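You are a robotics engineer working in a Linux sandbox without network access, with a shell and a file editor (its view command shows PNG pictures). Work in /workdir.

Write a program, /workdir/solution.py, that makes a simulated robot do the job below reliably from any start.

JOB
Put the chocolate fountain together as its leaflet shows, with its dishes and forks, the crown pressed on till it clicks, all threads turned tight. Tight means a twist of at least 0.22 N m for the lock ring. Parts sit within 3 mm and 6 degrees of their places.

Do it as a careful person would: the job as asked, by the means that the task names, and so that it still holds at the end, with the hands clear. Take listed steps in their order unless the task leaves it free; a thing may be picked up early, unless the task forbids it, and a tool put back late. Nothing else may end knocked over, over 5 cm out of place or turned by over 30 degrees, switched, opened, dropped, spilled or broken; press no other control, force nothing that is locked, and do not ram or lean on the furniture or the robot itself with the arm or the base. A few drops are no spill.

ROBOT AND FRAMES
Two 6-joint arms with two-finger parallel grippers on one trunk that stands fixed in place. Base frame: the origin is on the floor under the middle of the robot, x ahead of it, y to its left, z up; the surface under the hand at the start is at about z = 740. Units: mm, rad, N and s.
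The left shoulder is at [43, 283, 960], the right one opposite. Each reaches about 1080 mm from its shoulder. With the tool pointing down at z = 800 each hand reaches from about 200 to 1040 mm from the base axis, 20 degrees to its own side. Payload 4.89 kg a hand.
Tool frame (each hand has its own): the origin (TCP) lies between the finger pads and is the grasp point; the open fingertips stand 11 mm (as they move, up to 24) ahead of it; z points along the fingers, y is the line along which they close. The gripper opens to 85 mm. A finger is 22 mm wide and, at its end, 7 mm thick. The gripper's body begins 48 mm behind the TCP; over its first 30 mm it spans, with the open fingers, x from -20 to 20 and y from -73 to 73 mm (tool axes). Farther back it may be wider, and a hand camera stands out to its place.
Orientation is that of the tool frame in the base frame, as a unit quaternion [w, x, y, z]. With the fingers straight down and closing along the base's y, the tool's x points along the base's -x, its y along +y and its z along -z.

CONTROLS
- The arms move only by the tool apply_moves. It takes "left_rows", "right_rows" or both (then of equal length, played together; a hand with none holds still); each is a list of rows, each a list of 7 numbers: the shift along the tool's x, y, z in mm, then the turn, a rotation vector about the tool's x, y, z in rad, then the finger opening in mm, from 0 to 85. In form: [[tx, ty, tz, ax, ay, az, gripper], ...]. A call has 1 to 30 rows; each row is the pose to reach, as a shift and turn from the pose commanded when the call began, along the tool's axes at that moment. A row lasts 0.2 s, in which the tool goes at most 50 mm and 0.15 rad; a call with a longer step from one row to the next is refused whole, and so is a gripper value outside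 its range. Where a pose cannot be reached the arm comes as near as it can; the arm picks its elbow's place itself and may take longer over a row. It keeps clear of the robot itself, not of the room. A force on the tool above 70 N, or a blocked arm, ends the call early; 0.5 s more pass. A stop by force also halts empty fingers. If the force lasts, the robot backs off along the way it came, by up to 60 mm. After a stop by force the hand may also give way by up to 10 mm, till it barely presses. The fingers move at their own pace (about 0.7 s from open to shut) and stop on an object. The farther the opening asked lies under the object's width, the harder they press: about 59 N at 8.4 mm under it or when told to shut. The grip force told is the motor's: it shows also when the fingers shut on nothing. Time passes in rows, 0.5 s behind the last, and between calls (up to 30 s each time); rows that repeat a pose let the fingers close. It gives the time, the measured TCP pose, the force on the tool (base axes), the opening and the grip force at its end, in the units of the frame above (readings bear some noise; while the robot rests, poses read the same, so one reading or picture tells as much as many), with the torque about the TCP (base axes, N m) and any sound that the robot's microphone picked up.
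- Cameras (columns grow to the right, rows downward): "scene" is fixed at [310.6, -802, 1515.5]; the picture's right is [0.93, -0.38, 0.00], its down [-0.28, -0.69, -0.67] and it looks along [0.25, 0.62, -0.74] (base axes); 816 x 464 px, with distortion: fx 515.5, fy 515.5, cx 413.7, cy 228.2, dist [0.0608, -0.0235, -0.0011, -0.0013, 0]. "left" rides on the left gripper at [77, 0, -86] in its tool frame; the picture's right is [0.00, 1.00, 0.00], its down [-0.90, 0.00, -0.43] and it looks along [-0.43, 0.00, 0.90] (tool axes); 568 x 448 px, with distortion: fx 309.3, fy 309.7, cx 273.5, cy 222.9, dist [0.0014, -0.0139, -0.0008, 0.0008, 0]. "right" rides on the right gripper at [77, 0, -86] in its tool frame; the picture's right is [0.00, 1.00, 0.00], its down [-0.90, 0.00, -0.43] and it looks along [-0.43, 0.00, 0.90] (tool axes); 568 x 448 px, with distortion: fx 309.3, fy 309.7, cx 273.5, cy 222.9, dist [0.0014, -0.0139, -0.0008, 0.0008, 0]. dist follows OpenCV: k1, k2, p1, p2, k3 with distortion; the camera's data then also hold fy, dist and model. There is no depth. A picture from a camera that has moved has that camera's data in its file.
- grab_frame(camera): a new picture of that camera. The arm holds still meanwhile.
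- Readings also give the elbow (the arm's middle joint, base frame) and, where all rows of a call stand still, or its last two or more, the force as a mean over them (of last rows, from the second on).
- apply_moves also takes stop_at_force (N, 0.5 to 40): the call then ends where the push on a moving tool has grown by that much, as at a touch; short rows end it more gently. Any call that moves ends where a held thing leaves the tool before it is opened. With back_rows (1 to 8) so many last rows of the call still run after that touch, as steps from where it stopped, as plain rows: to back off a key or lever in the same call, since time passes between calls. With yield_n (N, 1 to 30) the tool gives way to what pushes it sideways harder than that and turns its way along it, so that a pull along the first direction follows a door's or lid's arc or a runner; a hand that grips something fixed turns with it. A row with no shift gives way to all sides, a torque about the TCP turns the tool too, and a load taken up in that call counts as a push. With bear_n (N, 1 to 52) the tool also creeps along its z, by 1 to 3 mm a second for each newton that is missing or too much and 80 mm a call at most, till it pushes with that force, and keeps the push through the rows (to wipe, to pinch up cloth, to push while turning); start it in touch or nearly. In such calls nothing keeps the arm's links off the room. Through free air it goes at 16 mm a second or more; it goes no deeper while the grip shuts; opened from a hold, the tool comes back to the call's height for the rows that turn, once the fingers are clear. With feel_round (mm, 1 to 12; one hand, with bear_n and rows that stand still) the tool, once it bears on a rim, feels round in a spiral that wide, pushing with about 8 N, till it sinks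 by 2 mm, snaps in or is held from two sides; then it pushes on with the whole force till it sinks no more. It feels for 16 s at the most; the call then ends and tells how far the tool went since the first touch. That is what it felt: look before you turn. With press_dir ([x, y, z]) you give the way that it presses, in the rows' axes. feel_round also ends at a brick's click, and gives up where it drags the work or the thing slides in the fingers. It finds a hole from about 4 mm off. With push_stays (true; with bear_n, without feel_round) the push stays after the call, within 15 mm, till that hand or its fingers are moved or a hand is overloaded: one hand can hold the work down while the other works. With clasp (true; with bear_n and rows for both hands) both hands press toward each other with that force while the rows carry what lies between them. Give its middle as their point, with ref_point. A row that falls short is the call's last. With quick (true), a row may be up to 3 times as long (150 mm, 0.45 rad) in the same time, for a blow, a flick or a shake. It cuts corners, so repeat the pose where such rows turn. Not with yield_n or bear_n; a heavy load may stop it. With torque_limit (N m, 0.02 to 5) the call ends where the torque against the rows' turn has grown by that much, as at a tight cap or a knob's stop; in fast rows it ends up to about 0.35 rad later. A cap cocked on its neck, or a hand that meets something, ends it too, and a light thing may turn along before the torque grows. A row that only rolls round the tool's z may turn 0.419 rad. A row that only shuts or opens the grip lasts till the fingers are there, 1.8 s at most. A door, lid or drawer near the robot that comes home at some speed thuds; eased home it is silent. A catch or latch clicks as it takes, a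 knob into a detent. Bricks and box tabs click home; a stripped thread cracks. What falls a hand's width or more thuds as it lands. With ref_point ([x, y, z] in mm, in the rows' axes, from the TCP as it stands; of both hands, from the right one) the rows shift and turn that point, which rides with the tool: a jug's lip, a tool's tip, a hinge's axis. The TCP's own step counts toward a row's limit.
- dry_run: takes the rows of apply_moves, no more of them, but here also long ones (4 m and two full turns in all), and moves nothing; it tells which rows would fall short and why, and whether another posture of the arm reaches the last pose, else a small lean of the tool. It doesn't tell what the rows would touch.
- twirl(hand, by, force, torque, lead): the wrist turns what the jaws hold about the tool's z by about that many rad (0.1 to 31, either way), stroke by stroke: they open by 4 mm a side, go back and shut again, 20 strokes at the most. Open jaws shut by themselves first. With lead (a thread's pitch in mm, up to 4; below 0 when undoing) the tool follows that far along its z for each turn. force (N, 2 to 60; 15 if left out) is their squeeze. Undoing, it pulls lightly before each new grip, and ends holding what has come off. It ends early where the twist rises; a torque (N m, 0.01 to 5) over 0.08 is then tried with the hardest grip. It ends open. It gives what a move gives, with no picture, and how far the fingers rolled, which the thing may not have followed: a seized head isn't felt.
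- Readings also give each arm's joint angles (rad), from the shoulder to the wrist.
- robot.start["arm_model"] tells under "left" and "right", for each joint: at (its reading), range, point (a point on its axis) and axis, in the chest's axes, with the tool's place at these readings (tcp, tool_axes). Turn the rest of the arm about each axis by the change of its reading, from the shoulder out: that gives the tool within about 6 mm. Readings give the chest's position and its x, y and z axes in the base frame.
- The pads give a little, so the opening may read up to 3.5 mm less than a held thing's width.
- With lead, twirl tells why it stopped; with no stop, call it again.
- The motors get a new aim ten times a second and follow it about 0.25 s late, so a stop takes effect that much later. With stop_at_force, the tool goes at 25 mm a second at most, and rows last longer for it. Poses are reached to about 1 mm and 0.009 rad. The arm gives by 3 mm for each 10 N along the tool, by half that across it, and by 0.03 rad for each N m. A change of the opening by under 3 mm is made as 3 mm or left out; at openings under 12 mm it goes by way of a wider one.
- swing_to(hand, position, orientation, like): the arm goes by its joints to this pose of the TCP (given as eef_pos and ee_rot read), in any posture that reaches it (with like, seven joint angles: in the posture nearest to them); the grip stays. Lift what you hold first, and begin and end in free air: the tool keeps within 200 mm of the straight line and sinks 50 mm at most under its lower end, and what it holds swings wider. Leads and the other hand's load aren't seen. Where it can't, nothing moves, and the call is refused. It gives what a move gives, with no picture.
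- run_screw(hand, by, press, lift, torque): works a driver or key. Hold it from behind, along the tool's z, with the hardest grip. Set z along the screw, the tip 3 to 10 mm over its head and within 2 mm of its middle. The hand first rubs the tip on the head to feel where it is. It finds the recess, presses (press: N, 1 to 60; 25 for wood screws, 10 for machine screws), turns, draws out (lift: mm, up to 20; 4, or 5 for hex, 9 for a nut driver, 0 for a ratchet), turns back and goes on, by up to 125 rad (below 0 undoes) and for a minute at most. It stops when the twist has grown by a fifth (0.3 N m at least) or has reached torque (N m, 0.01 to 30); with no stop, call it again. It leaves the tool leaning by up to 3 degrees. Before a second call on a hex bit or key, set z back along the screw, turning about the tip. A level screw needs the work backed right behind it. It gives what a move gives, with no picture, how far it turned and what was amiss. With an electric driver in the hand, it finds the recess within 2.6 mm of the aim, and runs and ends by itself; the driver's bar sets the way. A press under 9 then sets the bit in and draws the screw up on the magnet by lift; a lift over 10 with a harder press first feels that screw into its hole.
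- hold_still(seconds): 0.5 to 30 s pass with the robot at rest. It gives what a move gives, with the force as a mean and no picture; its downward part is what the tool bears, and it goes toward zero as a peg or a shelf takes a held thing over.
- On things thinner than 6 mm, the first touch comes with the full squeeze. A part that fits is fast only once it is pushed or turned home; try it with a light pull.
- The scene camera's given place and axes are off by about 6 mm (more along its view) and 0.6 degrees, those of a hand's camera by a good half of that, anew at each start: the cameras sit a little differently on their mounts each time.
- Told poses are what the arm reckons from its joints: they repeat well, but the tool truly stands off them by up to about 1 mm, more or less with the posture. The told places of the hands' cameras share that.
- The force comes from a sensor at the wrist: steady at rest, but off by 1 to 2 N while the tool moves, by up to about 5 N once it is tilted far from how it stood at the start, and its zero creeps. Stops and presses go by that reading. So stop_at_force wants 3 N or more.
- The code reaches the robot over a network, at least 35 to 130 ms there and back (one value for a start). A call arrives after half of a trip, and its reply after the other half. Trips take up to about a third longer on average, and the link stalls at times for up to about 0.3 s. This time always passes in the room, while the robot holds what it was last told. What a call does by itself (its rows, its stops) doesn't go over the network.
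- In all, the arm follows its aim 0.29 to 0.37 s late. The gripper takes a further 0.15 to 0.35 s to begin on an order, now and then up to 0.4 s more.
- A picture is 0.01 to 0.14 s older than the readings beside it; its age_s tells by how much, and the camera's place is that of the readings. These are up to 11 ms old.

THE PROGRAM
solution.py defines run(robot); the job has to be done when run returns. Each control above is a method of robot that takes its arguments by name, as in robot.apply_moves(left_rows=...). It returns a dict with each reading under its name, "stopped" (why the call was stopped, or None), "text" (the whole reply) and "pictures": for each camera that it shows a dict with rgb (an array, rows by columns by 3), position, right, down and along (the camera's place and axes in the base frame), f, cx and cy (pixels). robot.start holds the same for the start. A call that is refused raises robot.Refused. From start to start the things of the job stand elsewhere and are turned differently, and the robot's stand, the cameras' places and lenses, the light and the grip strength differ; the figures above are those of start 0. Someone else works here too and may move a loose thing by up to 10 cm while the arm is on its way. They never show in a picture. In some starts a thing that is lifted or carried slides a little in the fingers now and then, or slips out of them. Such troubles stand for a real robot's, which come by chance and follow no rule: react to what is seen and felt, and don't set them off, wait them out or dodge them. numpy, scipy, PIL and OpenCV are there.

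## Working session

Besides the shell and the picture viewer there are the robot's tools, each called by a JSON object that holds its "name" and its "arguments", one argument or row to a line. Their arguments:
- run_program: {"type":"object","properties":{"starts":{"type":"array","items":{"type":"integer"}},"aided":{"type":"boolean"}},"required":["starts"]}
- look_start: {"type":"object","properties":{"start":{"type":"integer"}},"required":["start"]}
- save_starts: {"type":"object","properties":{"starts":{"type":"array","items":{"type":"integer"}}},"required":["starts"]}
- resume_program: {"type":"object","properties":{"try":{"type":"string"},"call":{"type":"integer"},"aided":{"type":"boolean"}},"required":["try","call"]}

Start 0 reads:
clock: 0.0
left_eef_pos: [630.6, 216.1, 1053.5]
left_ee_rot: [0.0, 0.0, 1.0, 0.0]
left_force: [0.0, 0.0, 0.0]
left_wrist_torque: [0.0, 0.0, 0.0]
left_width: 85.2
left_finger_force: 0.1
left_joint angles: [0.12, 0.253, 0.0, 1.513, 1.766, 1.571, 0.12]
left_elbow: [165.0, 400.1, 1370.8]
right_eef_pos: [575.1, -220.8, 1086.3]
right_ee_rot: [0.0, 0.0, 1.0, 0.0]
right_force: [0.0, 0.0, 0.0]
right_wrist_torque: [0.0, 0.0, 0.0]
right_width: 85.2
right_finger_force: 0.0
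right_joint angles: [0.124, 0.113, 0.0, 1.597, 1.709, 1.571, 0.124]
right_elbow: [107.0, -407.2, 1382.0]
chest position: [0.1, -0.2, 959.9]
chest axes: [[1.0, 0.0, 0.0], [0.0, 1.0, 0.0], [0.0, 0.0, 1.0]]
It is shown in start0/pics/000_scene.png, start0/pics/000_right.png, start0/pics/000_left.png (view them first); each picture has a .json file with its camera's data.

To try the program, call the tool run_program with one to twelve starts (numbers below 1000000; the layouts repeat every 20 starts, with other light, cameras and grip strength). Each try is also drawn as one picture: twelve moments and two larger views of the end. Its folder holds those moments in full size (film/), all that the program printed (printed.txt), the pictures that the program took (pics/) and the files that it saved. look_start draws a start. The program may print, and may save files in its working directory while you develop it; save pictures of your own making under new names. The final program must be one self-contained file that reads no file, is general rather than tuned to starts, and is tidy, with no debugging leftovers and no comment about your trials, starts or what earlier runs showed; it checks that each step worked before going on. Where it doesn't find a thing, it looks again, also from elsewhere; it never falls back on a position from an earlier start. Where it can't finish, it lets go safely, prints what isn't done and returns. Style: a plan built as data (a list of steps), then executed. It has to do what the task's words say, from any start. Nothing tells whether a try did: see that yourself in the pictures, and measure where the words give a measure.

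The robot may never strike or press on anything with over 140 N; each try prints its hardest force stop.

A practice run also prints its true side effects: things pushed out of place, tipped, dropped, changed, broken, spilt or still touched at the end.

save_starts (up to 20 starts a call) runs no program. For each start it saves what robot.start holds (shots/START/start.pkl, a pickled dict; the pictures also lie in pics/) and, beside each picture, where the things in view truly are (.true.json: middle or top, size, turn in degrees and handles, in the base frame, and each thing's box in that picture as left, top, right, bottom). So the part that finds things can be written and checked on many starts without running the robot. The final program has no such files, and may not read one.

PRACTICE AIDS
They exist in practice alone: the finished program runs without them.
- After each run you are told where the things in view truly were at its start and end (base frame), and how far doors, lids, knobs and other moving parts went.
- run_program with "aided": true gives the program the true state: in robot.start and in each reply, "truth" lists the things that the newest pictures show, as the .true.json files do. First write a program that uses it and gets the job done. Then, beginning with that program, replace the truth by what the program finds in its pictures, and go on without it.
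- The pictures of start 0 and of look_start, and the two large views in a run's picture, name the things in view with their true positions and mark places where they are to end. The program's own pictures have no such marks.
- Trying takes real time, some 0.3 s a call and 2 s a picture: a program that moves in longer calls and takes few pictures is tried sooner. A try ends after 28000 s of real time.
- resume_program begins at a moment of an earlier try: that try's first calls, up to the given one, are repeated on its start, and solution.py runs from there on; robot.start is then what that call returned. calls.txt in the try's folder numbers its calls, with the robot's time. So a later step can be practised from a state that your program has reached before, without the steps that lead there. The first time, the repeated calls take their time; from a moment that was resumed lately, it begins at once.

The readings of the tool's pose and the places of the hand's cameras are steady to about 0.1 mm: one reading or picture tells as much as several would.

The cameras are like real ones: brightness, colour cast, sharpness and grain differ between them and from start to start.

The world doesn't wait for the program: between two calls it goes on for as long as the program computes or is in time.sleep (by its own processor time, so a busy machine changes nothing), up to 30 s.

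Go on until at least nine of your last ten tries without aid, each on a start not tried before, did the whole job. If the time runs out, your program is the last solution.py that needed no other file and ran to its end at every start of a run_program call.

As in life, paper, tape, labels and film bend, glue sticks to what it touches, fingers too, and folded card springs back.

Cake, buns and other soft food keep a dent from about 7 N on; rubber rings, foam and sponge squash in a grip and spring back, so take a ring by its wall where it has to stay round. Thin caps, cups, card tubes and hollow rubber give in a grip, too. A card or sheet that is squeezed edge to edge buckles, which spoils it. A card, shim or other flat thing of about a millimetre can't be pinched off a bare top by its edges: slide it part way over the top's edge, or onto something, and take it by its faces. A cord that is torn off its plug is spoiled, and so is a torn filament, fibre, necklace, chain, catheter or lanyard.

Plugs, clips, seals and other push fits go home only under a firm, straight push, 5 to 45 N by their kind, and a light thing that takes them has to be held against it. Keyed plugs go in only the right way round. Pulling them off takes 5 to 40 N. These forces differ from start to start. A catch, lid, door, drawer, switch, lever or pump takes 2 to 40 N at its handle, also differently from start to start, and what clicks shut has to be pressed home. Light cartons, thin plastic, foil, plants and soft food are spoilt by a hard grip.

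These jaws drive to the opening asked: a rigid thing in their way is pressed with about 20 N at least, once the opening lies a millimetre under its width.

```bash
cd /workdir; ls -laR . | head -50; cat start0/pics/*.json; nproc; free -g; python3 -c "import cv2, scipy, numpy; print(cv2.__version__, scipy.__version__, numpy.__version__)"
```

```text
.:
total 16
drwxr-xr-x  4 agent agent 4096 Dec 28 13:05 .
drwxr-xr-x 22 root  root  4096 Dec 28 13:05 ..
drwxr-xr-x  2 agent agent 4096 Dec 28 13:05 pics
drwxr-xr-x  3 agent agent 4096 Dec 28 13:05 start0

./pics:
total 8
drwxr-xr-x 2 agent agent 4096 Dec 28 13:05 .
drwxr-xr-x 4 agent agent 4096 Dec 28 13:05 ..

./start0:
total 12
drwxr-xr-x 3 agent agent 4096 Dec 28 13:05 .
drwxr-xr-x 4 agent agent 4096 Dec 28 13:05 ..
drwxr-xr-x 2 agent agent 4096 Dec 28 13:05 pics

./start0/pics:
total 1196
drwxr-xr-x 2 agent agent   4096 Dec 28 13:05 .
drwxr-xr-x 3 agent agent   4096 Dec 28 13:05 ..
-rw-r--r-- 1 agent agent    269 Jan  1  1970 000_left.json
-rw-r--r-- 1 agent agent 408534 Jan  1  1970 000_left.png
-rw-r--r-- 1 agent agent    274 Jan  1  1970 000_right.json
-rw-r--r-- 1 agent agent 300863 Jan  1  1970 000_right.png
-rw-r--r-- 1 agent agent    274 Jan  1  1970 000_scene.json
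-rw-r--r-- 1 agent agent 487888 Jan  1  1970 000_scene.png
{"position": [554.1, 217.0, 1138.9], "right": [-0.0003, 1.0, 0.0], "down": [0.9029, 0.0003, 0.4297], "along": [0.4297, 0.0001, -0.9029], "f": 309.3, "cx": 273.5, "cy": 222.9, "fy": 309.7, "dist": [0.0014, -0.0139, -0.0008, 0.0008, 0], "model": "radial", "age_s": 0.035}{"position": [498.4, -220.9, 1171.7], "right": [0.0001, 1.0, -0.0003], "down": [0.9031, 0.0001, 0.4293], "along": [0.4293, -0.0004, -0.9031], "f": 309.3, "cx": 273.5, "cy": 222.9, "fy": 309.7, "dist": [0.0014, -0.0139, -0.0008, 0.0008, 0], "model": "radial", "age_s": 0.045}{"position": [310.6, -802.0, 1515.5], "right": [0.9265, -0.3764, 0.0], "down": [-0.28, -0.6893, -0.6682], "along": [0.2515, 0.6191, -0.744], "f": 515.5, "cx": 413.7, "cy": 228.2, "fy": 515.5, "dist": [0.0608, -0.0235, -0.0011, -0.0013, 0], "model": "radial", "age_s": 0.087}2
               total        used        free      shared  buff/cache   available
Mem:               3           0           3           0           0           3
Swap:              0           0           0
4.12.0 1.16.1 2.3.5
```

View /workdir/start0/pics/000_scene.png

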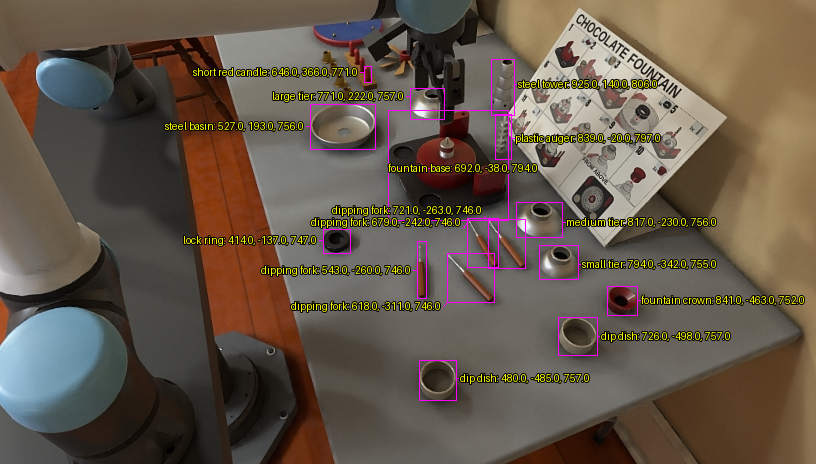

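View /workdir/start0/pics/000_right.png

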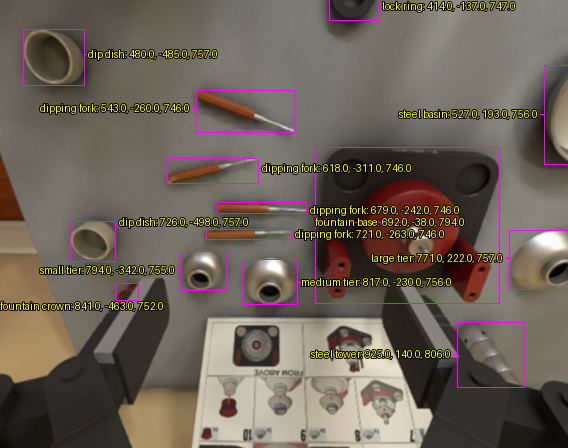

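View /workdir/start0/pics/000_left.png

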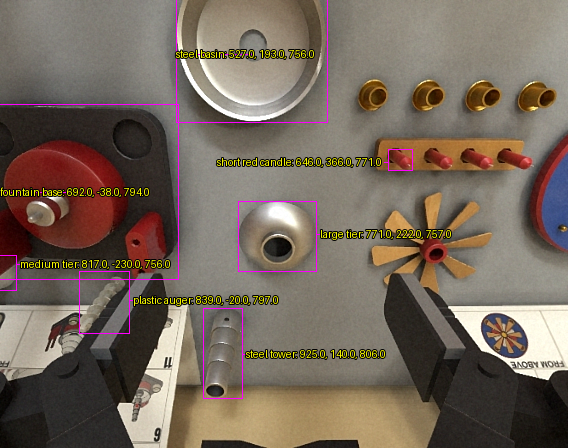

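{"name": "save_starts", "arguments": {
  "starts": [0,1,2,3,4,5,6,7,8,9,10,11,12,13,14,15,16,17,18,19]
}}

```text
shots/0: start.pkl, pics/000_scene.true.json, pics/000_right.true.json, pics/000_left.true.json
shots/1: start.pkl, pics/000_scene.true.json, pics/000_right.true.json, pics/000_left.true.json
shots/2: start.pkl, pics/000_scene.true.json, pics/000_right.true.json, pics/000_left.true.json
shots/3: start.pkl, pics/000_scene.true.json, pics/000_right.true.json, pics/000_left.true.json
shots/4: start.pkl, pics/000_scene.true.json, pics/000_right.true.json, pics/000_left.true.json
shots/5: start.pkl, pics/000_scene.true.json, pics/000_right.true.json, pics/000_left.true.json
shots/6: start.pkl, pics/000_scene.true.json, pics/000_right.true.json, pics/000_left.true.json
shots/7: start.pkl, pics/000_scene.true.json, pics/000_right.true.json, pics/000_left.true.json
shots/8: start.pkl, pics/000_scene.true.json, pics/000_right.true.json, pics/000_left.true.json
shots/9: start.pkl, pics/000_scene.true.json, pics/000_right.true.json, pics/000_left.true.json
shots/10: start.pkl, pics/000_scene.true.json, pics/000_right.true.json, pics/000_left.true.json
shots/11: start.pkl, pics/000_scene.true.json, pics/000_right.true.json, pics/000_left.true.json
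shots/12: start.pkl, pics/000_scene.true.json, pics/000_right.true.json, pics/000_left.true.json
shots/13: start.pkl, pics/000_scene.true.json, pics/000_right.true.json, pics/000_left.true.json
shots/14: start.pkl, pics/000_scene.true.json, pics/000_right.true.json, pics/000_left.true.json
shots/15: start.pkl, pics/000_scene.true.json, pics/000_right.true.json, pics/000_left.true.json
shots/16: start.pkl, pics/000_scene.true.json, pics/000_right.true.json, pics/000_left.true.json
shots/17: start.pkl, pics/000_scene.true.json, pics/000_right.true.json, pics/000_left.true.json
shots/18: start.pkl, pics/000_scene.true.json, pics/000_right.true.json, pics/000_left.true.json
shots/19: start.pkl, pics/000_scene.true.json, pics/000_right.true.json, pics/000_left.true.json
```

```bash
cd /workdir; ls -R shots/0; cat shots/0/pics/000_scene.true.json; echo; python3 -c "
import pickle
d=pickle.load(open('shots/0/start.pkl','rb'))
for k,v in d.items():
    if k=='pictures':
        for c,p in v.items(): print(c,{a:(b.shape if a=='rgb' else b) for a,b in p.items()})
    else: print(k,':',v)
"
```

```text
shots/0:
pics
start.pkl

shots/0/pics:
000_left.json
000_left.png
000_left.true.json
000_right.json
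000_right.png
000_right.true.json
000_scene.json
000_scene.png
000_scene.true.json
{"time_s": 0.0, "things": [{"name": "fountain base", "centre": [692.0, -38.0, 794.0], "size": [236.0, 204.0, 108.0], "yaw": -91.0, "tilt": 0, "foot_top_z": [740.0, 848.0], "box": [388, 110, 508, 220]}, {"name": "dip dish", "centre": [480.0, -485.0, 757.0], "size": [56.0, 56.0, 35.0], "yaw": 146.0, "tilt": 0, "foot_top_z": [740.0, 775.0], "box": [419, 360, 456, 400]}, {"name": "dip dish", "centre": [726.0, -498.0, 757.0], "size": [56.0, 56.0, 35.0], "yaw": -70.0, "tilt": 0, "foot_top_z": [740.0, 775.0], "box": [558, 317, 597, 355]}, {"name": "steel basin", "centre": [527.0, 193.0, 756.0], "size": [153.0, 153.0, 32.0], "yaw": 168.0, "tilt": 0, "foot_top_z": [740.0, 772.0], "box": [310, 104, 375, 149]}, {"name": "plastic auger", "centre": [839.0, -20.0, 797.0], "size": [22.0, 22.0, 114.0], "yaw": -87.0, "tilt": 0, "foot_top_z": [740.0, 854.0], "box": [495, 114, 511, 159]}, {"name": "steel tower", "centre": [925.0, 140.0, 806.0], "size": [46.0, 46.0, 132.0], "yaw": -6.0, "tilt": 0, "foot_top_z": [740.0, 872.0], "box": [491, 59, 514, 115]}, {"name": "large tier", "centre": [771.0, 222.0, 757.0], "size": [114.0, 114.0, 34.0], "yaw": -125.0, "tilt": 0, "foot_top_z": [740.0, 774.0], "box": [410, 88, 444, 119]}, {"name": "medium tier", "centre": [817.0, -230.0, 756.0], "size": [94.0, 94.0, 32.0], "yaw": -99.0, "tilt": 0, "foot_top_z": [740.0, 772.0], "box": [516, 202, 562, 237]}, {"name": "small tier", "centre": [794.0, -342.0, 755.0], "size": [74.0, 74.0, 30.0], "yaw": -80.0, "tilt": 0, "foot_top_z": [740.0, 770.0], "box": [539, 245, 578, 279]}, {"name": "dipping fork", "centre": [543.0, -260.0, 746.0], "size": [13.0, 13.0, 132.0], "yaw": 162.0, "tilt": 90, "foot_top_z": [740.0, 753.0], "box": [417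, 241, 426, 298]}, {"name": "dipping fork", "centre": [618.0, -311.0, 746.0], "size": [13.0, 13.0, 132.0], "yaw": -165.0, "tilt": 90, "foot_top_z": [740.0, 753.0], "box": [447, 253, 494, 302]}, {"name": "dipping fork", "centre": [679.0, -242.0, 746.0], "size": [13.0, 13.0, 132.0], "yaw": 180.0, "tilt": 90, "foot_top_z": [740.0, 753.0], "box": [467, 218, 498, 267]}, {"name": "dipping fork", "centre": [721.0, -263.0, 746.0], "size": [13.0, 13.0, 132.0], "yaw": -176.0, "tilt": 90, "foot_top_z": [740.0, 753.0], "box": [488, 219, 525, 268]}, {"name": "lock ring", "centre": [414.0, -137.0, 747.0], "size": [52.0, 52.0, 14.0], "yaw": -124.0, "tilt": 0, "foot_top_z": [740.0, 754.0], "box": [323, 229, 350, 253]}, {"name": "fountain crown", "centre": [841.0, -463.0, 752.0], "size": [48.0, 48.0, 25.0], "yaw": 30.0, "tilt": 0, "foot_top_z": [740.0, 765.0], "box": [607, 286, 637, 315]}, {"name": "short red candle", "centre": [646.0, 366.0, 771.0], "size": [14.0, 14.0, 53.0], "yaw": -90.0, "tilt": 0, "foot_top_z": [745.0, 798.0], "box": [364, 66, 371, 82]}]}
stopped : None
text : clock: 0.0
left_eef_pos: [630.6, 216.1, 1053.5]
left_ee_rot: [0.0, 0.0, 1.0, 0.0]
left_force: [0.0, 0.0, 0.0]
left_wrist_torque: [0.0, 0.0, 0.0]
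left_width: 85.2
left_finger_force: 0.1
left_joint angles: [0.12, 0.253, 0.0, 1.513, 1.766, 1.571, 0.12]
left_elbow: [165.0, 400.1, 1370.8]
right_eef_pos: [575.1, -220.8, 1086.3]
right_ee_rot: [0.0, 0.0, 1.0, 0.0]
right_force: [0.0, 0.0, 0.0]
right_wrist_torque: [0.0, 0.0, 0.0]
right_width: 85.2
right_finger_force: 0.0
right_joint angles: [0.124, 0.113, 0.0, 1.597, 1.709, 1.571, 0.124]
right_elbow: [107.0, -407.2, 1382.0]
chest position: [0.1, -0.2, 959.9]
chest axes: [[1.0, 0.0, 0.0], [0.0, 1.0, 0.0], [0.0, 0.0, 1.0]]
clock : 0.0
left_eef_pos : [630.6, 216.1, 1053.5]
left_ee_rot : [0.0, 0.0, 1.0, 0.0]
left_force : [0.0, 0.0, 0.0]
left_wrist_torque : [0.0, 0.0, 0.0]
left_width : 85.2
left_finger_force : 0.1
left_joint angles : [0.12, 0.253, 0.0, 1.513, 1.766, 1.571, 0.12]
left_elbow : [165.0, 400.1, 1370.8]
right_eef_pos : [575.1, -220.8, 1086.3]
right_ee_rot : [0.0, 0.0, 1.0, 0.0]
right_force : [0.0, 0.0, 0.0]
right_wrist_torque : [0.0, 0.0, 0.0]
right_width : 85.2
right_finger_force : 0.0
right_joint angles : [0.124, 0.113, 0.0, 1.597, 1.709, 1.571, 0.124]
right_elbow : [107.0, -407.2, 1382.0]
chest position : [0.1, -0.2, 959.9]
chest axes : [[1.0, 0.0, 0.0], [0.0, 1.0, 0.0], [0.0, 0.0, 1.0]]
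scene {'position': array([ 310.6, -802. , 1515.5]), 'right': array([ 0.9265, -0.3764,  0.    ]), 'down': array([-0.28  , -0.6893, -0.6682]), 'along': array([ 0.2515,  0.6191, -0.744 ]), 'f': 515.5, 'cx': 413.7, 'cy': 228.2, 'fy': 515.5, 'dist': array([ 0.0608, -0.0235, -0.0011, -0.0013,  0.    ]), 'model': 'radial', 'age_s': 0.087, 'rgb': (464, 816, 3)}
right {'position': array([ 498.4, -220.9, 1171.7]), 'right': array([ 1.e-04,  1.e+00, -3.e-04]), 'down': array([9.031e-01, 1.000e-04, 4.293e-01]), 'along': array([ 4.293e-01, -4.000e-04, -9.031e-01]), 'f': 309.3, 'cx': 273.5, 'cy': 222.9, 'fy': 309.7, 'dist': array([ 0.0014, -0.0139, -0.0008,  0.0008,  0.    ]), 'model': 'radial', 'age_s': 0.045, 'rgb': (448, 568, 3)}
left {'position': array([ 554.1,  217. , 1138.9]), 'right': array([-3.e-04,  1.e+00,  0.e+00]), 'down': array([9.029e-01, 3.000e-04, 4.297e-01]), 'along': array([ 4.297e-01,  1.000e-04, -9.029e-01]), 'f': 309.3, 'cx': 273.5, 'cy': 222.9, 'fy': 309.7, 'dist': array([ 0.0014, -0.0139, -0.0008,  0.0008,  0.    ]), 'model': 'radial', 'age_s': 0.035, 'rgb': (448, 568, 3)}
arm_model : {'left': {'at': [0.12025, 0.25307, 0.0, 1.51268, 1.76558, 1.5708, 0.12025], 'range': [[-2.96706, 2.96706], [-1.65806, 1.95477], [0.0, 0.0], [0.03491, 2.86234], [-1.15192, 4.76475], [-2.96706, 2.96706], [-3.05433, 3.05433]], 'point': [[60.0, 420.0, 0.0], [43.5, 283.0, 0.0], [43.5, 283.0, 0.0], [164.8, 400.3, 411.5], [546.6, 354.2, 335.6], [531.4, 228.1, 335.6], [630.6, 216.1, 235.5]], 'axis': [[0.0, 0.0, -1.0], [0.1199, 0.9928, 0.0], [0.0, 0.0, 0.0], [0.1199, 0.9928, 0.0], [-0.1199, -0.9928, 0.0], [0.9928, -0.1199, -0.0001], [0.0001, -0.0001, 1.0]], 'slides': [False, False, False, False, False, False, False], 'tcp': [630.6, 216.1, 93.5], 'tool_axes': [[-1.0, 0.0, 0.0001], [0.0, 1.0, 0.0001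], [-0.0001, 0.0001, -1.0]]}, 'right': {'at': [0.12392, 0.11275, 0.0, 1.59628, 1.70815, 1.57097, 0.12409], 'range': [[-2.96706, 2.96706], [-1.65806, 1.95477], [0.0, 0.0], [0.03491, 2.86234], [-1.15192, 4.76475], [-2.96706, 2.96706], [-3.05433, 3.05433]], 'point': [[60.0, -420.0, 0.0], [42.9, -283.1, 0.0], [42.9, -283.1, 0.0], [106.6, -407.1, 422.3], [491.9, -359.1, 368.3], [476.2, -233.1, 368.3], [575.3, -220.8, 268.2]], 'axis': [[0.0, 0.0, 1.0], [-0.1237, 0.9923, 0.0], [0.0, 0.0, 0.0], [-0.1237, 0.9923, 0.0], [0.1237, -0.9923, 0.0], [-0.9923, -0.1237, 0.0008], [-0.0008, -0.0003, -1.0]], 'slides': [False, False, False, False, False, False, False], 'tcp': [575.2, -220.8, 126.2], 'tool_axes': [[-1.0, 0.0002, 0.0008], [0.0002, 1.0, -0.0003], [-0.0008, -0.0003, -1.0]]}}
```

```bash
cd /workdir; mkdir -p tmp; python3 -c "
from PIL import Image
import numpy as np
for k in range(0,20,4):
    W=Image.new('RGB',(1632,928))
    for i in range(4):
        W.paste(Image.open(f'shots/{k+i}/pics/000_scene.png'),((i%2)*816,(i//2)*464))
    W.save(f'tmp/scenes{k}.png')
"
python3 -c "
import json,pickle
for s in range(20):
    th={}
    for c in ['scene','left','right']:
        for t in json.load(open(f'shots/{s}/pics/000_{c}.true.json'))['things']:
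            th[(t['name'],tuple(t['centre']))]=t
    d=pickle.load(open(f'shots/{s}/start.pkl','rb'))
    print('---',s, d['left_eef_pos'],d['right_eef_pos'],d['chest position'],d['pictures']['scene']['position'])
    for t in th.values(): print('   ',t['name'],t['centre'],t['size'],t['yaw'],t['tilt'],t['foot_top_z'], {k:v for k,v in t.items() if k not in ('name','centre','size','yaw','tilt','foot_top_z','box')} or '')
" | head -200
```

```text
--- 0 [630.6, 216.1, 1053.5] [575.1, -220.8, 1086.3] [0.1, -0.2, 959.9] [ 310.6 -802.  1515.5]
    fountain base [692.0, -38.0, 794.0] [236.0, 204.0, 108.0] -91.0 0 [740.0, 848.0] 
    dip dish [480.0, -485.0, 757.0] [56.0, 56.0, 35.0] 146.0 0 [740.0, 775.0] 
    dip dish [726.0, -498.0, 757.0] [56.0, 56.0, 35.0] -70.0 0 [740.0, 775.0] 
    steel basin [527.0, 193.0, 756.0] [153.0, 153.0, 32.0] 168.0 0 [740.0, 772.0] 
    plastic auger [839.0, -20.0, 797.0] [22.0, 22.0, 114.0] -87.0 0 [740.0, 854.0] 
    steel tower [925.0, 140.0, 806.0] [46.0, 46.0, 132.0] -6.0 0 [740.0, 872.0] 
    large tier [771.0, 222.0, 757.0] [114.0, 114.0, 34.0] -125.0 0 [740.0, 774.0] 
    medium tier [817.0, -230.0, 756.0] [94.0, 94.0, 32.0] -99.0 0 [740.0, 772.0] 
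    small tier [794.0, -342.0, 755.0] [74.0, 74.0, 30.0] -80.0 0 [740.0, 770.0] 
    dipping fork [543.0, -260.0, 746.0] [13.0, 13.0, 132.0] 162.0 90 [740.0, 753.0] 
    dipping fork [618.0, -311.0, 746.0] [13.0, 13.0, 132.0] -165.0 90 [740.0, 753.0] 
    dipping fork [679.0, -242.0, 746.0] [13.0, 13.0, 132.0] 180.0 90 [740.0, 753.0] 
    dipping fork [721.0, -263.0, 746.0] [13.0, 13.0, 132.0] -176.0 90 [740.0, 753.0] 
    lock ring [414.0, -137.0, 747.0] [52.0, 52.0, 14.0] -124.0 0 [740.0, 754.0] 
    fountain crown [841.0, -463.0, 752.0] [48.0, 48.0, 25.0] 30.0 0 [740.0, 765.0] 
    short red candle [646.0, 366.0, 771.0] [14.0, 14.0, 53.0] -90.0 0 [745.0, 798.0] 
--- 1 [575.5, 215.8, 1058.5] [555.7, -230.0, 1042.0] [0.1, 0.1, 960.1] [ 369.2 -850.9 1531.6]
    fountain base [614.0, -16.0, 794.0] [236.0, 204.0, 108.0] 170.0 0 [740.0, 848.0] 
    dip dish [525.0, -447.0, 757.0] [56.0, 56.0, 35.0] 37.0 0 [740.0, 775.0] 
    dip dish [707.0, -503.0, 757.0] [56.0, 56.0, 35.0] -37.0 0 [740.0, 775.0] 
    steel basin [734.0, 208.0, 756.0] [153.0, 153.0, 32.0] -84.0 0 [740.0, 772.0] 
    plastic auger [902.0, 19.0, 797.0] [22.0, 22.0, 114.0] -97.0 0 [740.0, 854.0] 
    steel tower [809.0, -2.0, 806.0] [46.0, 46.0, 132.0] 76.0 0 [740.0, 872.0] 
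    large tier [929.0, 214.0, 757.0] [114.0, 114.0, 34.0] 120.0 0 [740.0, 774.0] 
    medium tier [850.0, -212.0, 756.0] [94.0, 94.0, 32.0] -99.0 0 [740.0, 772.0] 
    small tier [1007.0, -446.0, 755.0] [74.0, 74.0, 30.0] -85.0 0 [740.0, 770.0] 
    dipping fork [588.0, -242.0, 746.0] [13.0, 13.0, 132.0] 151.0 90 [740.0, 753.0] 
    dipping fork [687.0, -262.0, 746.0] [13.0, 13.0, 132.0] -174.0 90 [740.0, 753.0] 
    dipping fork [725.0, -234.0, 746.0] [13.0, 13.0, 132.0] -174.0 90 [740.0, 753.0] 
    dipping fork [764.0, -259.0, 746.0] [13.0, 13.0, 132.0] -173.0 90 [740.0, 753.0] 
    lock ring [798.0, -469.0, 747.0] [52.0, 52.0, 14.0] -113.0 0 [740.0, 754.0] 
    fountain crown [683.0, -379.0, 752.0] [48.0, 48.0, 25.0] 76.0 0 [740.0, 765.0] 
    candle cup [628.0, 333.0, 753.0] [34.0, 34.0, 26.0] 0.0 0 [740.0, 766.0] 
--- 2 [549.6, 106.7, 1009.9] [595.5, -295.4, 1042.4] [0.1, 0.1, 960.0] [-138.9 -966.9 1705.2]
    fountain base [662.0, -92.0, 794.0] [236.0, 204.0, 108.0] -179.0 0 [740.0, 848.0] 
    dip dish [418.0, -312.0, 757.0] [56.0, 56.0, 35.0] 161.0 0 [740.0, 775.0] 
    dip dish [617.0, -576.0, 757.0] [56.0, 56.0, 35.0] 40.0 0 [740.0, 775.0] 
    steel basin [654.0, 155.0, 756.0] [153.0, 153.0, 32.0] -81.0 0 [740.0, 772.0] 
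    plastic auger [809.0, 143.0, 797.0] [22.0, 22.0, 114.0] -118.0 0 [740.0, 854.0] 
    steel tower [784.0, 64.0, 806.0] [46.0, 46.0, 132.0] -78.0 0 [740.0, 872.0] 
    large tier [954.0, 102.0, 757.0] [114.0, 114.0, 34.0] -87.0 0 [740.0, 774.0] 
    medium tier [802.0, -291.0, 756.0] [94.0, 94.0, 32.0] -78.0 0 [740.0, 772.0] 
    small tier [886.0, -513.0, 755.0] [74.0, 74.0, 30.0] 174.0 0 [740.0, 770.0] 
    dipping fork [494.0, -280.0, 746.0] [13.0, 13.0, 132.0] 170.0 90 [740.0, 753.0] 
    dipping fork [571.0, -343.0, 746.0] [13.0, 13.0, 132.0] -178.0 90 [740.0, 753.0] 
    dipping fork [629.0, -284.0, 746.0] [13.0, 13.0, 132.0] -171.0 90 [740.0, 753.0] 
    dipping fork [683.0, -306.0, 746.0] [13.0, 13.0, 132.0] 179.0 90 [740.0, 753.0] 
    lock ring [710.0, -444.0, 747.0] [52.0, 52.0, 14.0] 117.0 0 [740.0, 754.0] 
    fountain crown [736.0, -570.0, 752.0] [48.0, 48.0, 25.0] 22.0 0 [740.0, 765.0] 
    candle cup [578.0, 283.0, 753.0] [34.0, 34.0, 26.0] 0.0 0 [740.0, 766.0] 
--- 3 [639.9, 204.7, 1057.8] [525.1, -287.4, 1043.7] [-0.2, 0.0, 959.9] [ 238.4 -860.1 1411.6]
    fountain base [662.0, -27.0, 794.0] [236.0, 204.0, 108.0] 2.0 0 [740.0, 848.0] 
    dip dish [583.0, -481.0, 757.0] [56.0, 56.0, 35.0] 47.0 0 [740.0, 775.0] 
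    dip dish [758.0, -403.0, 757.0] [56.0, 56.0, 35.0] -176.0 0 [740.0, 775.0] 
    steel basin [586.0, 196.0, 756.0] [153.0, 153.0, 32.0] -66.0 0 [740.0, 772.0] 
    plastic auger [891.0, 101.0, 797.0] [22.0, 22.0, 114.0] -85.0 0 [740.0, 854.0] 
    steel tower [857.0, -36.0, 806.0] [46.0, 46.0, 132.0] -149.0 0 [740.0, 872.0] 
    large tier [884.0, 229.0, 757.0] [114.0, 114.0, 34.0] 171.0 0 [740.0, 774.0] 
    medium tier [869.0, -181.0, 756.0] [94.0, 94.0, 32.0] -90.0 0 [740.0, 772.0] 
    small tier [855.0, -342.0, 755.0] [74.0, 74.0, 30.0] -173.0 0 [740.0, 770.0] 
    dipping fork [619.0, -285.0, 746.0] [13.0, 13.0, 132.0] -180.0 90 [740.0, 753.0] 
    dipping fork [684.0, -278.0, 746.0] [13.0, 13.0, 132.0] -173.0 90 [740.0, 753.0] 
    dipping fork [728.0, -252.0, 746.0] [13.0, 13.0, 132.0] -178.0 90 [740.0, 753.0] 
    dipping fork [777.0, -251.0, 746.0] [13.0, 13.0, 132.0] 173.0 90 [740.0, 753.0] 
    lock ring [501.0, -232.0, 747.0] [52.0, 52.0, 14.0] 170.0 0 [740.0, 754.0] 
    fountain crown [896.0, -452.0, 752.0] [48.0, 48.0, 25.0] -154.0 0 [740.0, 765.0] 
    candle cup [628.0, 333.0, 753.0] [34.0, 34.0, 26.0] 0.0 0 [740.0, 766.0] 
--- 4 [660.8, 370.8, 1041.5] [563.5, -217.7, 1032.5] [0.0, 0.0, 959.9] [  -86.5 -1303.4  1778.3]
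    fountain base [594.0, 63.0, 794.0] [236.0, 204.0, 108.0] -177.0 0 [740.0, 848.0] 
    dip dish [473.0, -414.0, 757.0] [56.0, 56.0, 35.0] 176.0 0 [740.0, 775.0] 
    dip dish [759.0, -300.0, 757.0] [56.0, 56.0, 35.0] -96.0 0 [740.0, 775.0] 
    steel basin [534.0, 308.0, 756.0] [153.0, 153.0, 32.0] -5.0 0 [740.0, 772.0] 
    plastic auger [802.0, 170.0, 797.0] [22.0, 22.0, 114.0] -85.0 0 [740.0, 854.0] 
    steel tower [880.0, 262.0, 806.0] [46.0, 46.0, 132.0] -176.0 0 [740.0, 872.0] 
    large tier [767.0, 319.0, 757.0] [114.0, 114.0, 34.0] -107.0 0 [740.0, 774.0] 
    medium tier [759.0, -188.0, 756.0] [94.0, 94.0, 32.0] -76.0 0 [740.0, 772.0] 
    small tier [608.0, -320.0, 755.0] [74.0, 74.0, 30.0] -165.0 0 [740.0, 770.0] 
    dipping fork [523.0, -127.0, 746.0] [13.0, 13.0, 132.0] 173.0 90 [740.0, 753.0] 
    dipping fork [574.0, -177.0, 746.0] [13.0, 13.0, 132.0] 172.0 90 [740.0, 753.0] 
    dipping fork [629.0, -177.0, 746.0] [13.0, 13.0, 132.0] 175.0 90 [740.0, 753.0] 
    dipping fork [673.0, -184.0, 746.0] [13.0, 13.0, 132.0] -178.0 90 [740.0, 753.0] 
    lock ring [805.0, -376.0, 747.0] [52.0, 52.0, 14.0] -1.0 0 [740.0, 754.0] 
    fountain crown [951.0, -291.0, 752.0] [48.0, 48.0, 25.0] -168.0 0 [740.0, 765.0] 
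    short red candle [596.0, 466.0, 771.0] [14.0, 14.0, 53.0] -90.0 0 [745.0, 798.0] 
--- 5 [624.4, 292.3, 1009.7] [542.8, -139.1, 1098.3] [-0.0, -0.1, 960.0] [ -28.3 -982.8 1658.8]
    fountain base [538.0, 107.0, 794.0] [236.0, 204.0, 108.0] -3.0 0 [740.0, 848.0] 
    dip dish [378.0, -95.0, 757.0] [56.0, 56.0, 35.0] -126.0 0 [740.0, 775.0] 
    dip dish [740.0, -406.0, 757.0] [56.0, 56.0, 35.0] 141.0 0 [740.0, 775.0] 
    steel basin [732.0, 342.0, 756.0] [153.0, 153.0, 32.0] -172.0 0 [740.0, 772.0] 
    plastic auger [816.0, 166.0, 797.0] [22.0, 22.0, 114.0] -69.0 0 [740.0, 854.0] 
    steel tower [728.0, 92.0, 806.0] [46.0, 46.0, 132.0] 65.0 0 [740.0, 872.0] 
    large tier [959.0, 310.0, 757.0] [114.0, 114.0, 34.0] -114.0 0 [740.0, 774.0] 
    medium tier [812.0, -24.0, 756.0] [94.0, 94.0, 32.0] -104.0 0 [740.0, 772.0] 
    small tier [817.0, -152.0, 755.0] [74.0, 74.0, 30.0] -129.0 0 [740.0, 770.0] 
    dipping fork [485.0, -151.0, 746.0] [13.0, 13.0, 132.0] 143.0 90 [740.0, 753.0] 
    dipping fork [612.0, -185.0, 746.0] [13.0, 13.0, 132.0] -162.0 90 [740.0, 753.0] 
    dipping fork [681.0, -129.0, 746.0] [13.0, 13.0, 132.0] -173.0 90 [740.0, 753.0] 
    dipping fork [733.0, -173.0, 746.0] [13.0, 13.0, 132.0] -176.0 90 [740.0, 753.0] 
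    lock ring [1008.0, -327.0, 747.0] [52.0, 52.0, 14.0] -178.0 0 [740.0, 754.0] 
    fountain crown [527.0, -364.0, 752.0] [48.0, 48.0, 25.0] -138.0 0 [740.0, 765.0] 
    short red candle [646.0, 466.0, 771.0] [14.0, 14.0, 53.0] -90.0 0 [745.0, 798.0] 
--- 6 [541.8, 142.2, 1065.9] [523.5, -285.8, 1104.6] [-0.1, -0.1, 960.0] [  330.5 -1003.7  1506.2]
    fountain base [645.0, -91.0, 794.0] [236.0, 204.0, 108.0] -91.0 0 [740.0, 848.0] 
    dip dish [381.0, -376.0, 757.0] [56.0, 56.0, 35.0] 56.0 0 [740.0, 775.0] 
    dip dish [376.0, -199.0, 757.0] [56.0, 56.0, 35.0] 176.0 0 [740.0, 775.0] 
    steel basin [419.0, 62.0, 756.0] [153.0, 153.0, 32.0] 63.0 0 [740.0, 772.0] 
    plastic auger [813.0, 93.0, 797.0] [22.0, 22.0, 114.0] -103.0 0 [740.0, 854.0] 
    steel tower [742.0, 98.0, 806.0] [46.0, 46.0, 132.0] 88.0 0 [740.0, 872.0] 
    large tier [861.0, 209.0, 757.0] [114.0, 114.0, 34.0] -101.0 0 [740.0, 774.0] 
    medium tier [759.0, -378.0, 756.0] [94.0, 94.0, 32.0] 27.0 0 [740.0, 772.0] 
    small tier [877.0, -534.0, 755.0] [74.0, 74.0, 30.0] -82.0 0 [740.0, 770.0] 
    dipping fork [464.0, -225.0, 746.0] [13.0, 13.0, 132.0] -158.0 90 [740.0, 753.0] 
    dipping fork [530.0, -345.0, 746.0] [13.0, 13.0, 132.0] 172.0 90 [740.0, 753.0] 
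    dipping fork [603.0, -339.0, 746.0] [13.0, 13.0, 132.0] -150.0 90 [740.0, 753.0] 
    dipping fork [669.0, -300.0, 746.0] [13.0, 13.0, 132.0] -175.0 90 [740.0, 753.0] 
    lock ring [529.0, -569.0, 747.0] [52.0, 52.0, 14.0] 94.0 0 [740.0, 754.0] 
    fountain crown [662.0, -502.0, 752.0] [48.0, 48.0, 25.0] 67.0 0 [740.0, 765.0] 
    candle cup [528.0, 283.0, 753.0] [34.0, 34.0, 26.0] 0.0 0 [740.0, 766.0] 
--- 7 [684.5, 298.1, 1019.7] [505.1, -244.2, 1063.6] [-0.1, 0.0, 959.8] [ 257.4  362.2 1560.6]
    fountain base [723.0, -35.0, 794.0] [236.0, 204.0, 108.0] -93.0 0 [740.0, 848.0] 
    dip dish [692.0, -452.0, 757.0] [56.0, 56.0, 35.0] -11.0 0 [740.0, 775.0] 
    dip dish [543.0, -184.0, 757.0] [56.0, 56.0, 35.0] 56.0 0 [740.0, 775.0] 
    steel basin [638.0, 198.0, 756.0] [153.0, 153.0, 32.0] 14.0 0 [740.0, 772.0] 
    plastic auger [897.0, 105.0, 797.0] [22.0, 22.0, 114.0] -64.0 0 [740.0, 854.0] 
    steel tower [1078.0, 97.0, 806.0] [46.0, 46.0, 132.0] -23.0 0 [740.0, 872.0] 
    large tier [841.0, 217.0, 757.0] [114.0, 114.0, 34.0] -71.0 0 [740.0, 774.0] 
    medium tier [910.0, -456.0, 756.0] [94.0, 94.0, 32.0] -69.0 0 [740.0, 772.0] 
    small tier [874.0, -327.0, 755.0] [74.0, 74.0, 30.0] -166.0 0 [740.0, 770.0] 
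    dipping fork [628.0, -255.0, 746.0] [13.0, 13.0, 132.0] 180.0 90 [740.0, 753.0] 
    dipping fork [673.0, -292.0, 746.0] [13.0, 13.0, 132.0] -173.0 90 [740.0, 753.0] 
    dipping fork [735.0, -281.0, 746.0] [13.0, 13.0, 132.0] -176.0 90 [740.0, 753.0] 
    dipping fork [791.0, -249.0, 746.0] [13.0, 13.0, 132.0] 179.0 90 [740.0, 753.0] 
    lock ring [795.0, -515.0, 747.0] [52.0, 52.0, 14.0] 103.0 0 [740.0, 754.0] 
    fountain crown [565.0, -439.0, 752.0] [48.0, 48.0, 25.0] -58.0 0 [740.0, 765.0] 
    short red candle [696.0, 366.0, 771.0] [14.0, 14.0, 53.0] -90.0 0 [745.0, 798.0] 
--- 8 [669.8, 211.9, 1037.6] [637.9, -391.1, 1012.9] [0.0, 0.0, 960.0] [  12.2  434.4 1926.7]
    fountain base [733.0, -80.0, 794.0] [236.0, 204.0, 108.0] -90.0 0 [740.0, 848.0] 
    dip dish [686.0, -442.0, 757.0] [56.0, 56.0, 35.0] 59.0 0 [740.0, 775.0] 
    dip dish [630.0, -564.0, 757.0] [56.0, 56.0, 35.0] -98.0 0 [740.0, 775.0] 
    steel basin [661.0, 156.0, 756.0] [153.0, 153.0, 32.0] -73.0 0 [740.0, 772.0] 
    plastic auger [823.0, 75.0, 797.0] [22.0, 22.0, 114.0] -54.0 0 [740.0, 854.0] 
    steel tower [890.0, -72.0, 806.0] [46.0, 46.0, 132.0] 176.0 0 [740.0, 872.0] 
    large tier [957.0, 169.0, 757.0] [114.0, 114.0, 34.0] 10.0 0 [740.0, 774.0] 
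    medium tier [874.0, -279.0, 756.0] [94.0, 94.0, 32.0] -86.0 0 [740.0, 772.0] 
    small tier [807.0, -438.0, 755.0] [74.0, 74.0, 30.0] -99.0 0 [740.0, 770.0] 
    dipping fork [595.0, -309.0, 746.0] [13.0, 13.0, 132.0] -172.0 90 [740.0, 753.0] 
    dipping fork [650.0, -286.0, 746.0] [13.0, 13.0, 132.0] -178.0 90 [740.0, 753.0] 
    dipping fork [697.0, -282.0, 746.0] [13.0, 13.0, 132.0] -170.0 90 [740.0, 753.0] 
    dipping fork [765.0, -298.0, 746.0] [13.0, 13.0, 132.0] 156.0 90 [740.0, 753.0] 
    lock ring [527.0, -285.0, 747.0] [52.0, 52.0, 14.0] -9.0 0 [740.0, 754.0] 
    fountain crown [903.0, -539.0, 752.0] [48.0, 48.0, 25.0] 157.0 0 [740.0, 765.0] 
    short red candle [696.0, 316.0, 771.0] [14.0, 14.0, 53.0] -90.0 0 [745.0, 798.0] 
--- 9 [542.0, 144.1, 1078.6] [497.5, -324.0, 1046.6] [0.1, -0.1, 960.2] [ 128.5  303.6 1730.6]
    fountain base [546.0, -140.0, 794.0] [236.0, 204.0, 108.0] -86.0 0 [740.0, 848.0] 
    dip dish [510.0, -556.0, 757.0] [56.0, 56.0, 35.0] 120.0 0 [740.0, 775.0] 
    dip dish [767.0, -589.0, 757.0] [56.0, 56.0, 35.0] -46.0 0 [740.0, 775.0] 
    steel basin [413.0, 99.0, 756.0] [153.0, 153.0, 32.0] 170.0 0 [740.0, 772.0] 
    plastic auger [731.0, -128.0, 797.0] [22.0, 22.0, 114.0] -117.0 0 [740.0, 854.0] 
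    steel tower [669.0, 72.0, 806.0] [46.0, 46.0, 132.0] 19.0 0 [740.0, 872.0] 
    large tier [784.0, 131.0, 757.0] [114.0, 114.0, 34.0] -106.0 0 [740.0, 774.0] 
    medium tier [707.0, -339.0, 756.0] [94.0, 94.0, 32.0] -92.0 0 [740.0, 772.0] 
    small tier [724.0, -448.0, 755.0] [74.0, 74.0, 30.0] -80.0 0 [740.0, 770.0] 
    dipping fork [388.0, -353.0, 746.0] [13.0, 13.0, 132.0] 158.0 90 [740.0, 753.0] 
    dipping fork [494.0, -372.0, 746.0] [13.0, 13.0, 132.0] -161.0 90 [740.0, 753.0] 
    dipping fork [578.0, -354.0, 746.0] [13.0, 13.0, 132.0] 172.0 90 [740.0, 753.0] 
    dipping fork [634.0, -359.0, 746.0] [13.0, 13.0, 132.0] -178.0 90 [740.0, 753.0] 
    lock ring [615.0, -488.0, 747.0] [52.0, 52.0, 14.0] 34.0 0 [740.0, 754.0] 
    fountain crown [638.0, -609.0, 752.0] [48.0, 48.0, 25.0] 58.0 0 [740.0, 765.0] 
    short red candle [546.0, 266.0, 771.0] [14.0, 14.0, 53.0] -90.0 0 [745.0, 798.0] 
--- 10 [650.9, 89.4, 1001.2] [546.8, -300.4, 1039.9] [-0.0, -0.1, 960.0] [  16.   404.8 2038. ]
    fountain base [566.0, -103.0, 794.0] [236.0, 204.0, 108.0] -89.0 0 [740.0, 848.0] 
    dip dish [348.0, -206.0, 757.0] [56.0, 56.0, 35.0] 18.0 0 [740.0, 775.0] 
    dip dish [603.0, -481.0, 757.0] [56.0, 56.0, 35.0] 175.0 0 [740.0, 775.0] 
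    steel basin [548.0, 113.0, 756.0] [153.0, 153.0, 32.0] -87.0 0 [740.0, 772.0] 
    plastic auger [671.0, 47.0, 797.0] [22.0, 22.0, 114.0] -91.0 0 [740.0, 854.0] 
    steel tower [724.0, -111.0, 806.0] [46.0, 46.0, 132.0] -103.0 0 [740.0, 872.0] 
    large tier [811.0, 108.0, 757.0] [114.0, 114.0, 34.0] -21.0 0 [740.0, 774.0] 
    medium tier [706.0, -317.0, 756.0] [94.0, 94.0, 32.0] -81.0 0 [740.0, 772.0] 
    small tier [708.0, -472.0, 755.0] [74.0, 74.0, 30.0] -94.0 0 [740.0, 770.0] 
    dipping fork [398.0, -343.0, 746.0] [13.0, 13.0, 132.0] 165.0 90 [740.0, 753.0] 
    dipping fork [504.0, -389.0, 746.0] [13.0, 13.0, 132.0] 169.0 90 [740.0, 753.0] 
    dipping fork [565.0, -365.0, 746.0] [13.0, 13.0, 132.0] 179.0 90 [740.0, 753.0] 
    dipping fork [612.0, -308.0, 746.0] [13.0, 13.0, 132.0] -166.0 90 [740.0, 753.0] 
    lock ring [498.0, -567.0, 747.0] [52.0, 52.0, 14.0] 166.0 0 [740.0, 754.0] 
    fountain crown [689.0, -608.0, 752.0] [48.0, 48.0, 25.0] -41.0 0 [740.0, 765.0] 
    short red candle [546.0, 266.0, 771.0] [14.0, 14.0, 53.0] -90.0 0 [745.0, 798.0] 
--- 11 [543.8, 134.9, 1092.3] [557.7, -425.2, 1031.5] [-0.0, -0.1, 959.9] [   69.2 -1046.2  2343.3]
    fountain base [601.0, -105.0, 794.0] [236.0, 204.0, 108.0] -178.0 0 [740.0, 848.0] 
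    dip dish [750.0, -604.0, 757.0] [56.0, 56.0, 35.0] 176.0 0 [740.0, 775.0] 
    dip dish [474.0, -341.0, 757.0] [56.0, 56.0, 35.0] -161.0 0 [740.0, 775.0] 
    steel basin [604.0, 137.0, 756.0] [153.0, 153.0, 32.0] -110.0 0 [740.0, 772.0] 
    plastic auger [800.0, 17.0, 797.0] [22.0, 22.0, 114.0] -104.0 0 [740.0, 854.0] 
    steel tower [803.0, -128.0, 806.0] [46.0, 46.0, 132.0] -119.0 0 [740.0, 872.0] 
    large tier [803.0, 156.0, 757.0] [114.0, 114.0, 34.0] 109.0 0 [740.0, 774.0] 
    medium tier [801.0, -270.0, 756.0] [94.0, 94.0, 32.0] -84.0 0 [740.0, 772.0] 
    small tier [548.0, -548.0, 755.0] [74.0, 74.0, 30.0] 140.0 0 [740.0, 770.0] 
    dipping fork [547.0, -320.0, 746.0] [13.0, 13.0, 132.0] 178.0 90 [740.0, 753.0] 
    dipping fork [615.0, -327.0, 746.0] [13.0, 13.0, 132.0] -175.0 90 [740.0, 753.0] 
    dipping fork [661.0, -330.0, 746.0] [13.0, 13.0, 132.0] -179.0 90 [740.0, 753.0] Exception ignored on flushing sys.stdout:
BrokenPipeError: [Errno 32] Broken pipe
```

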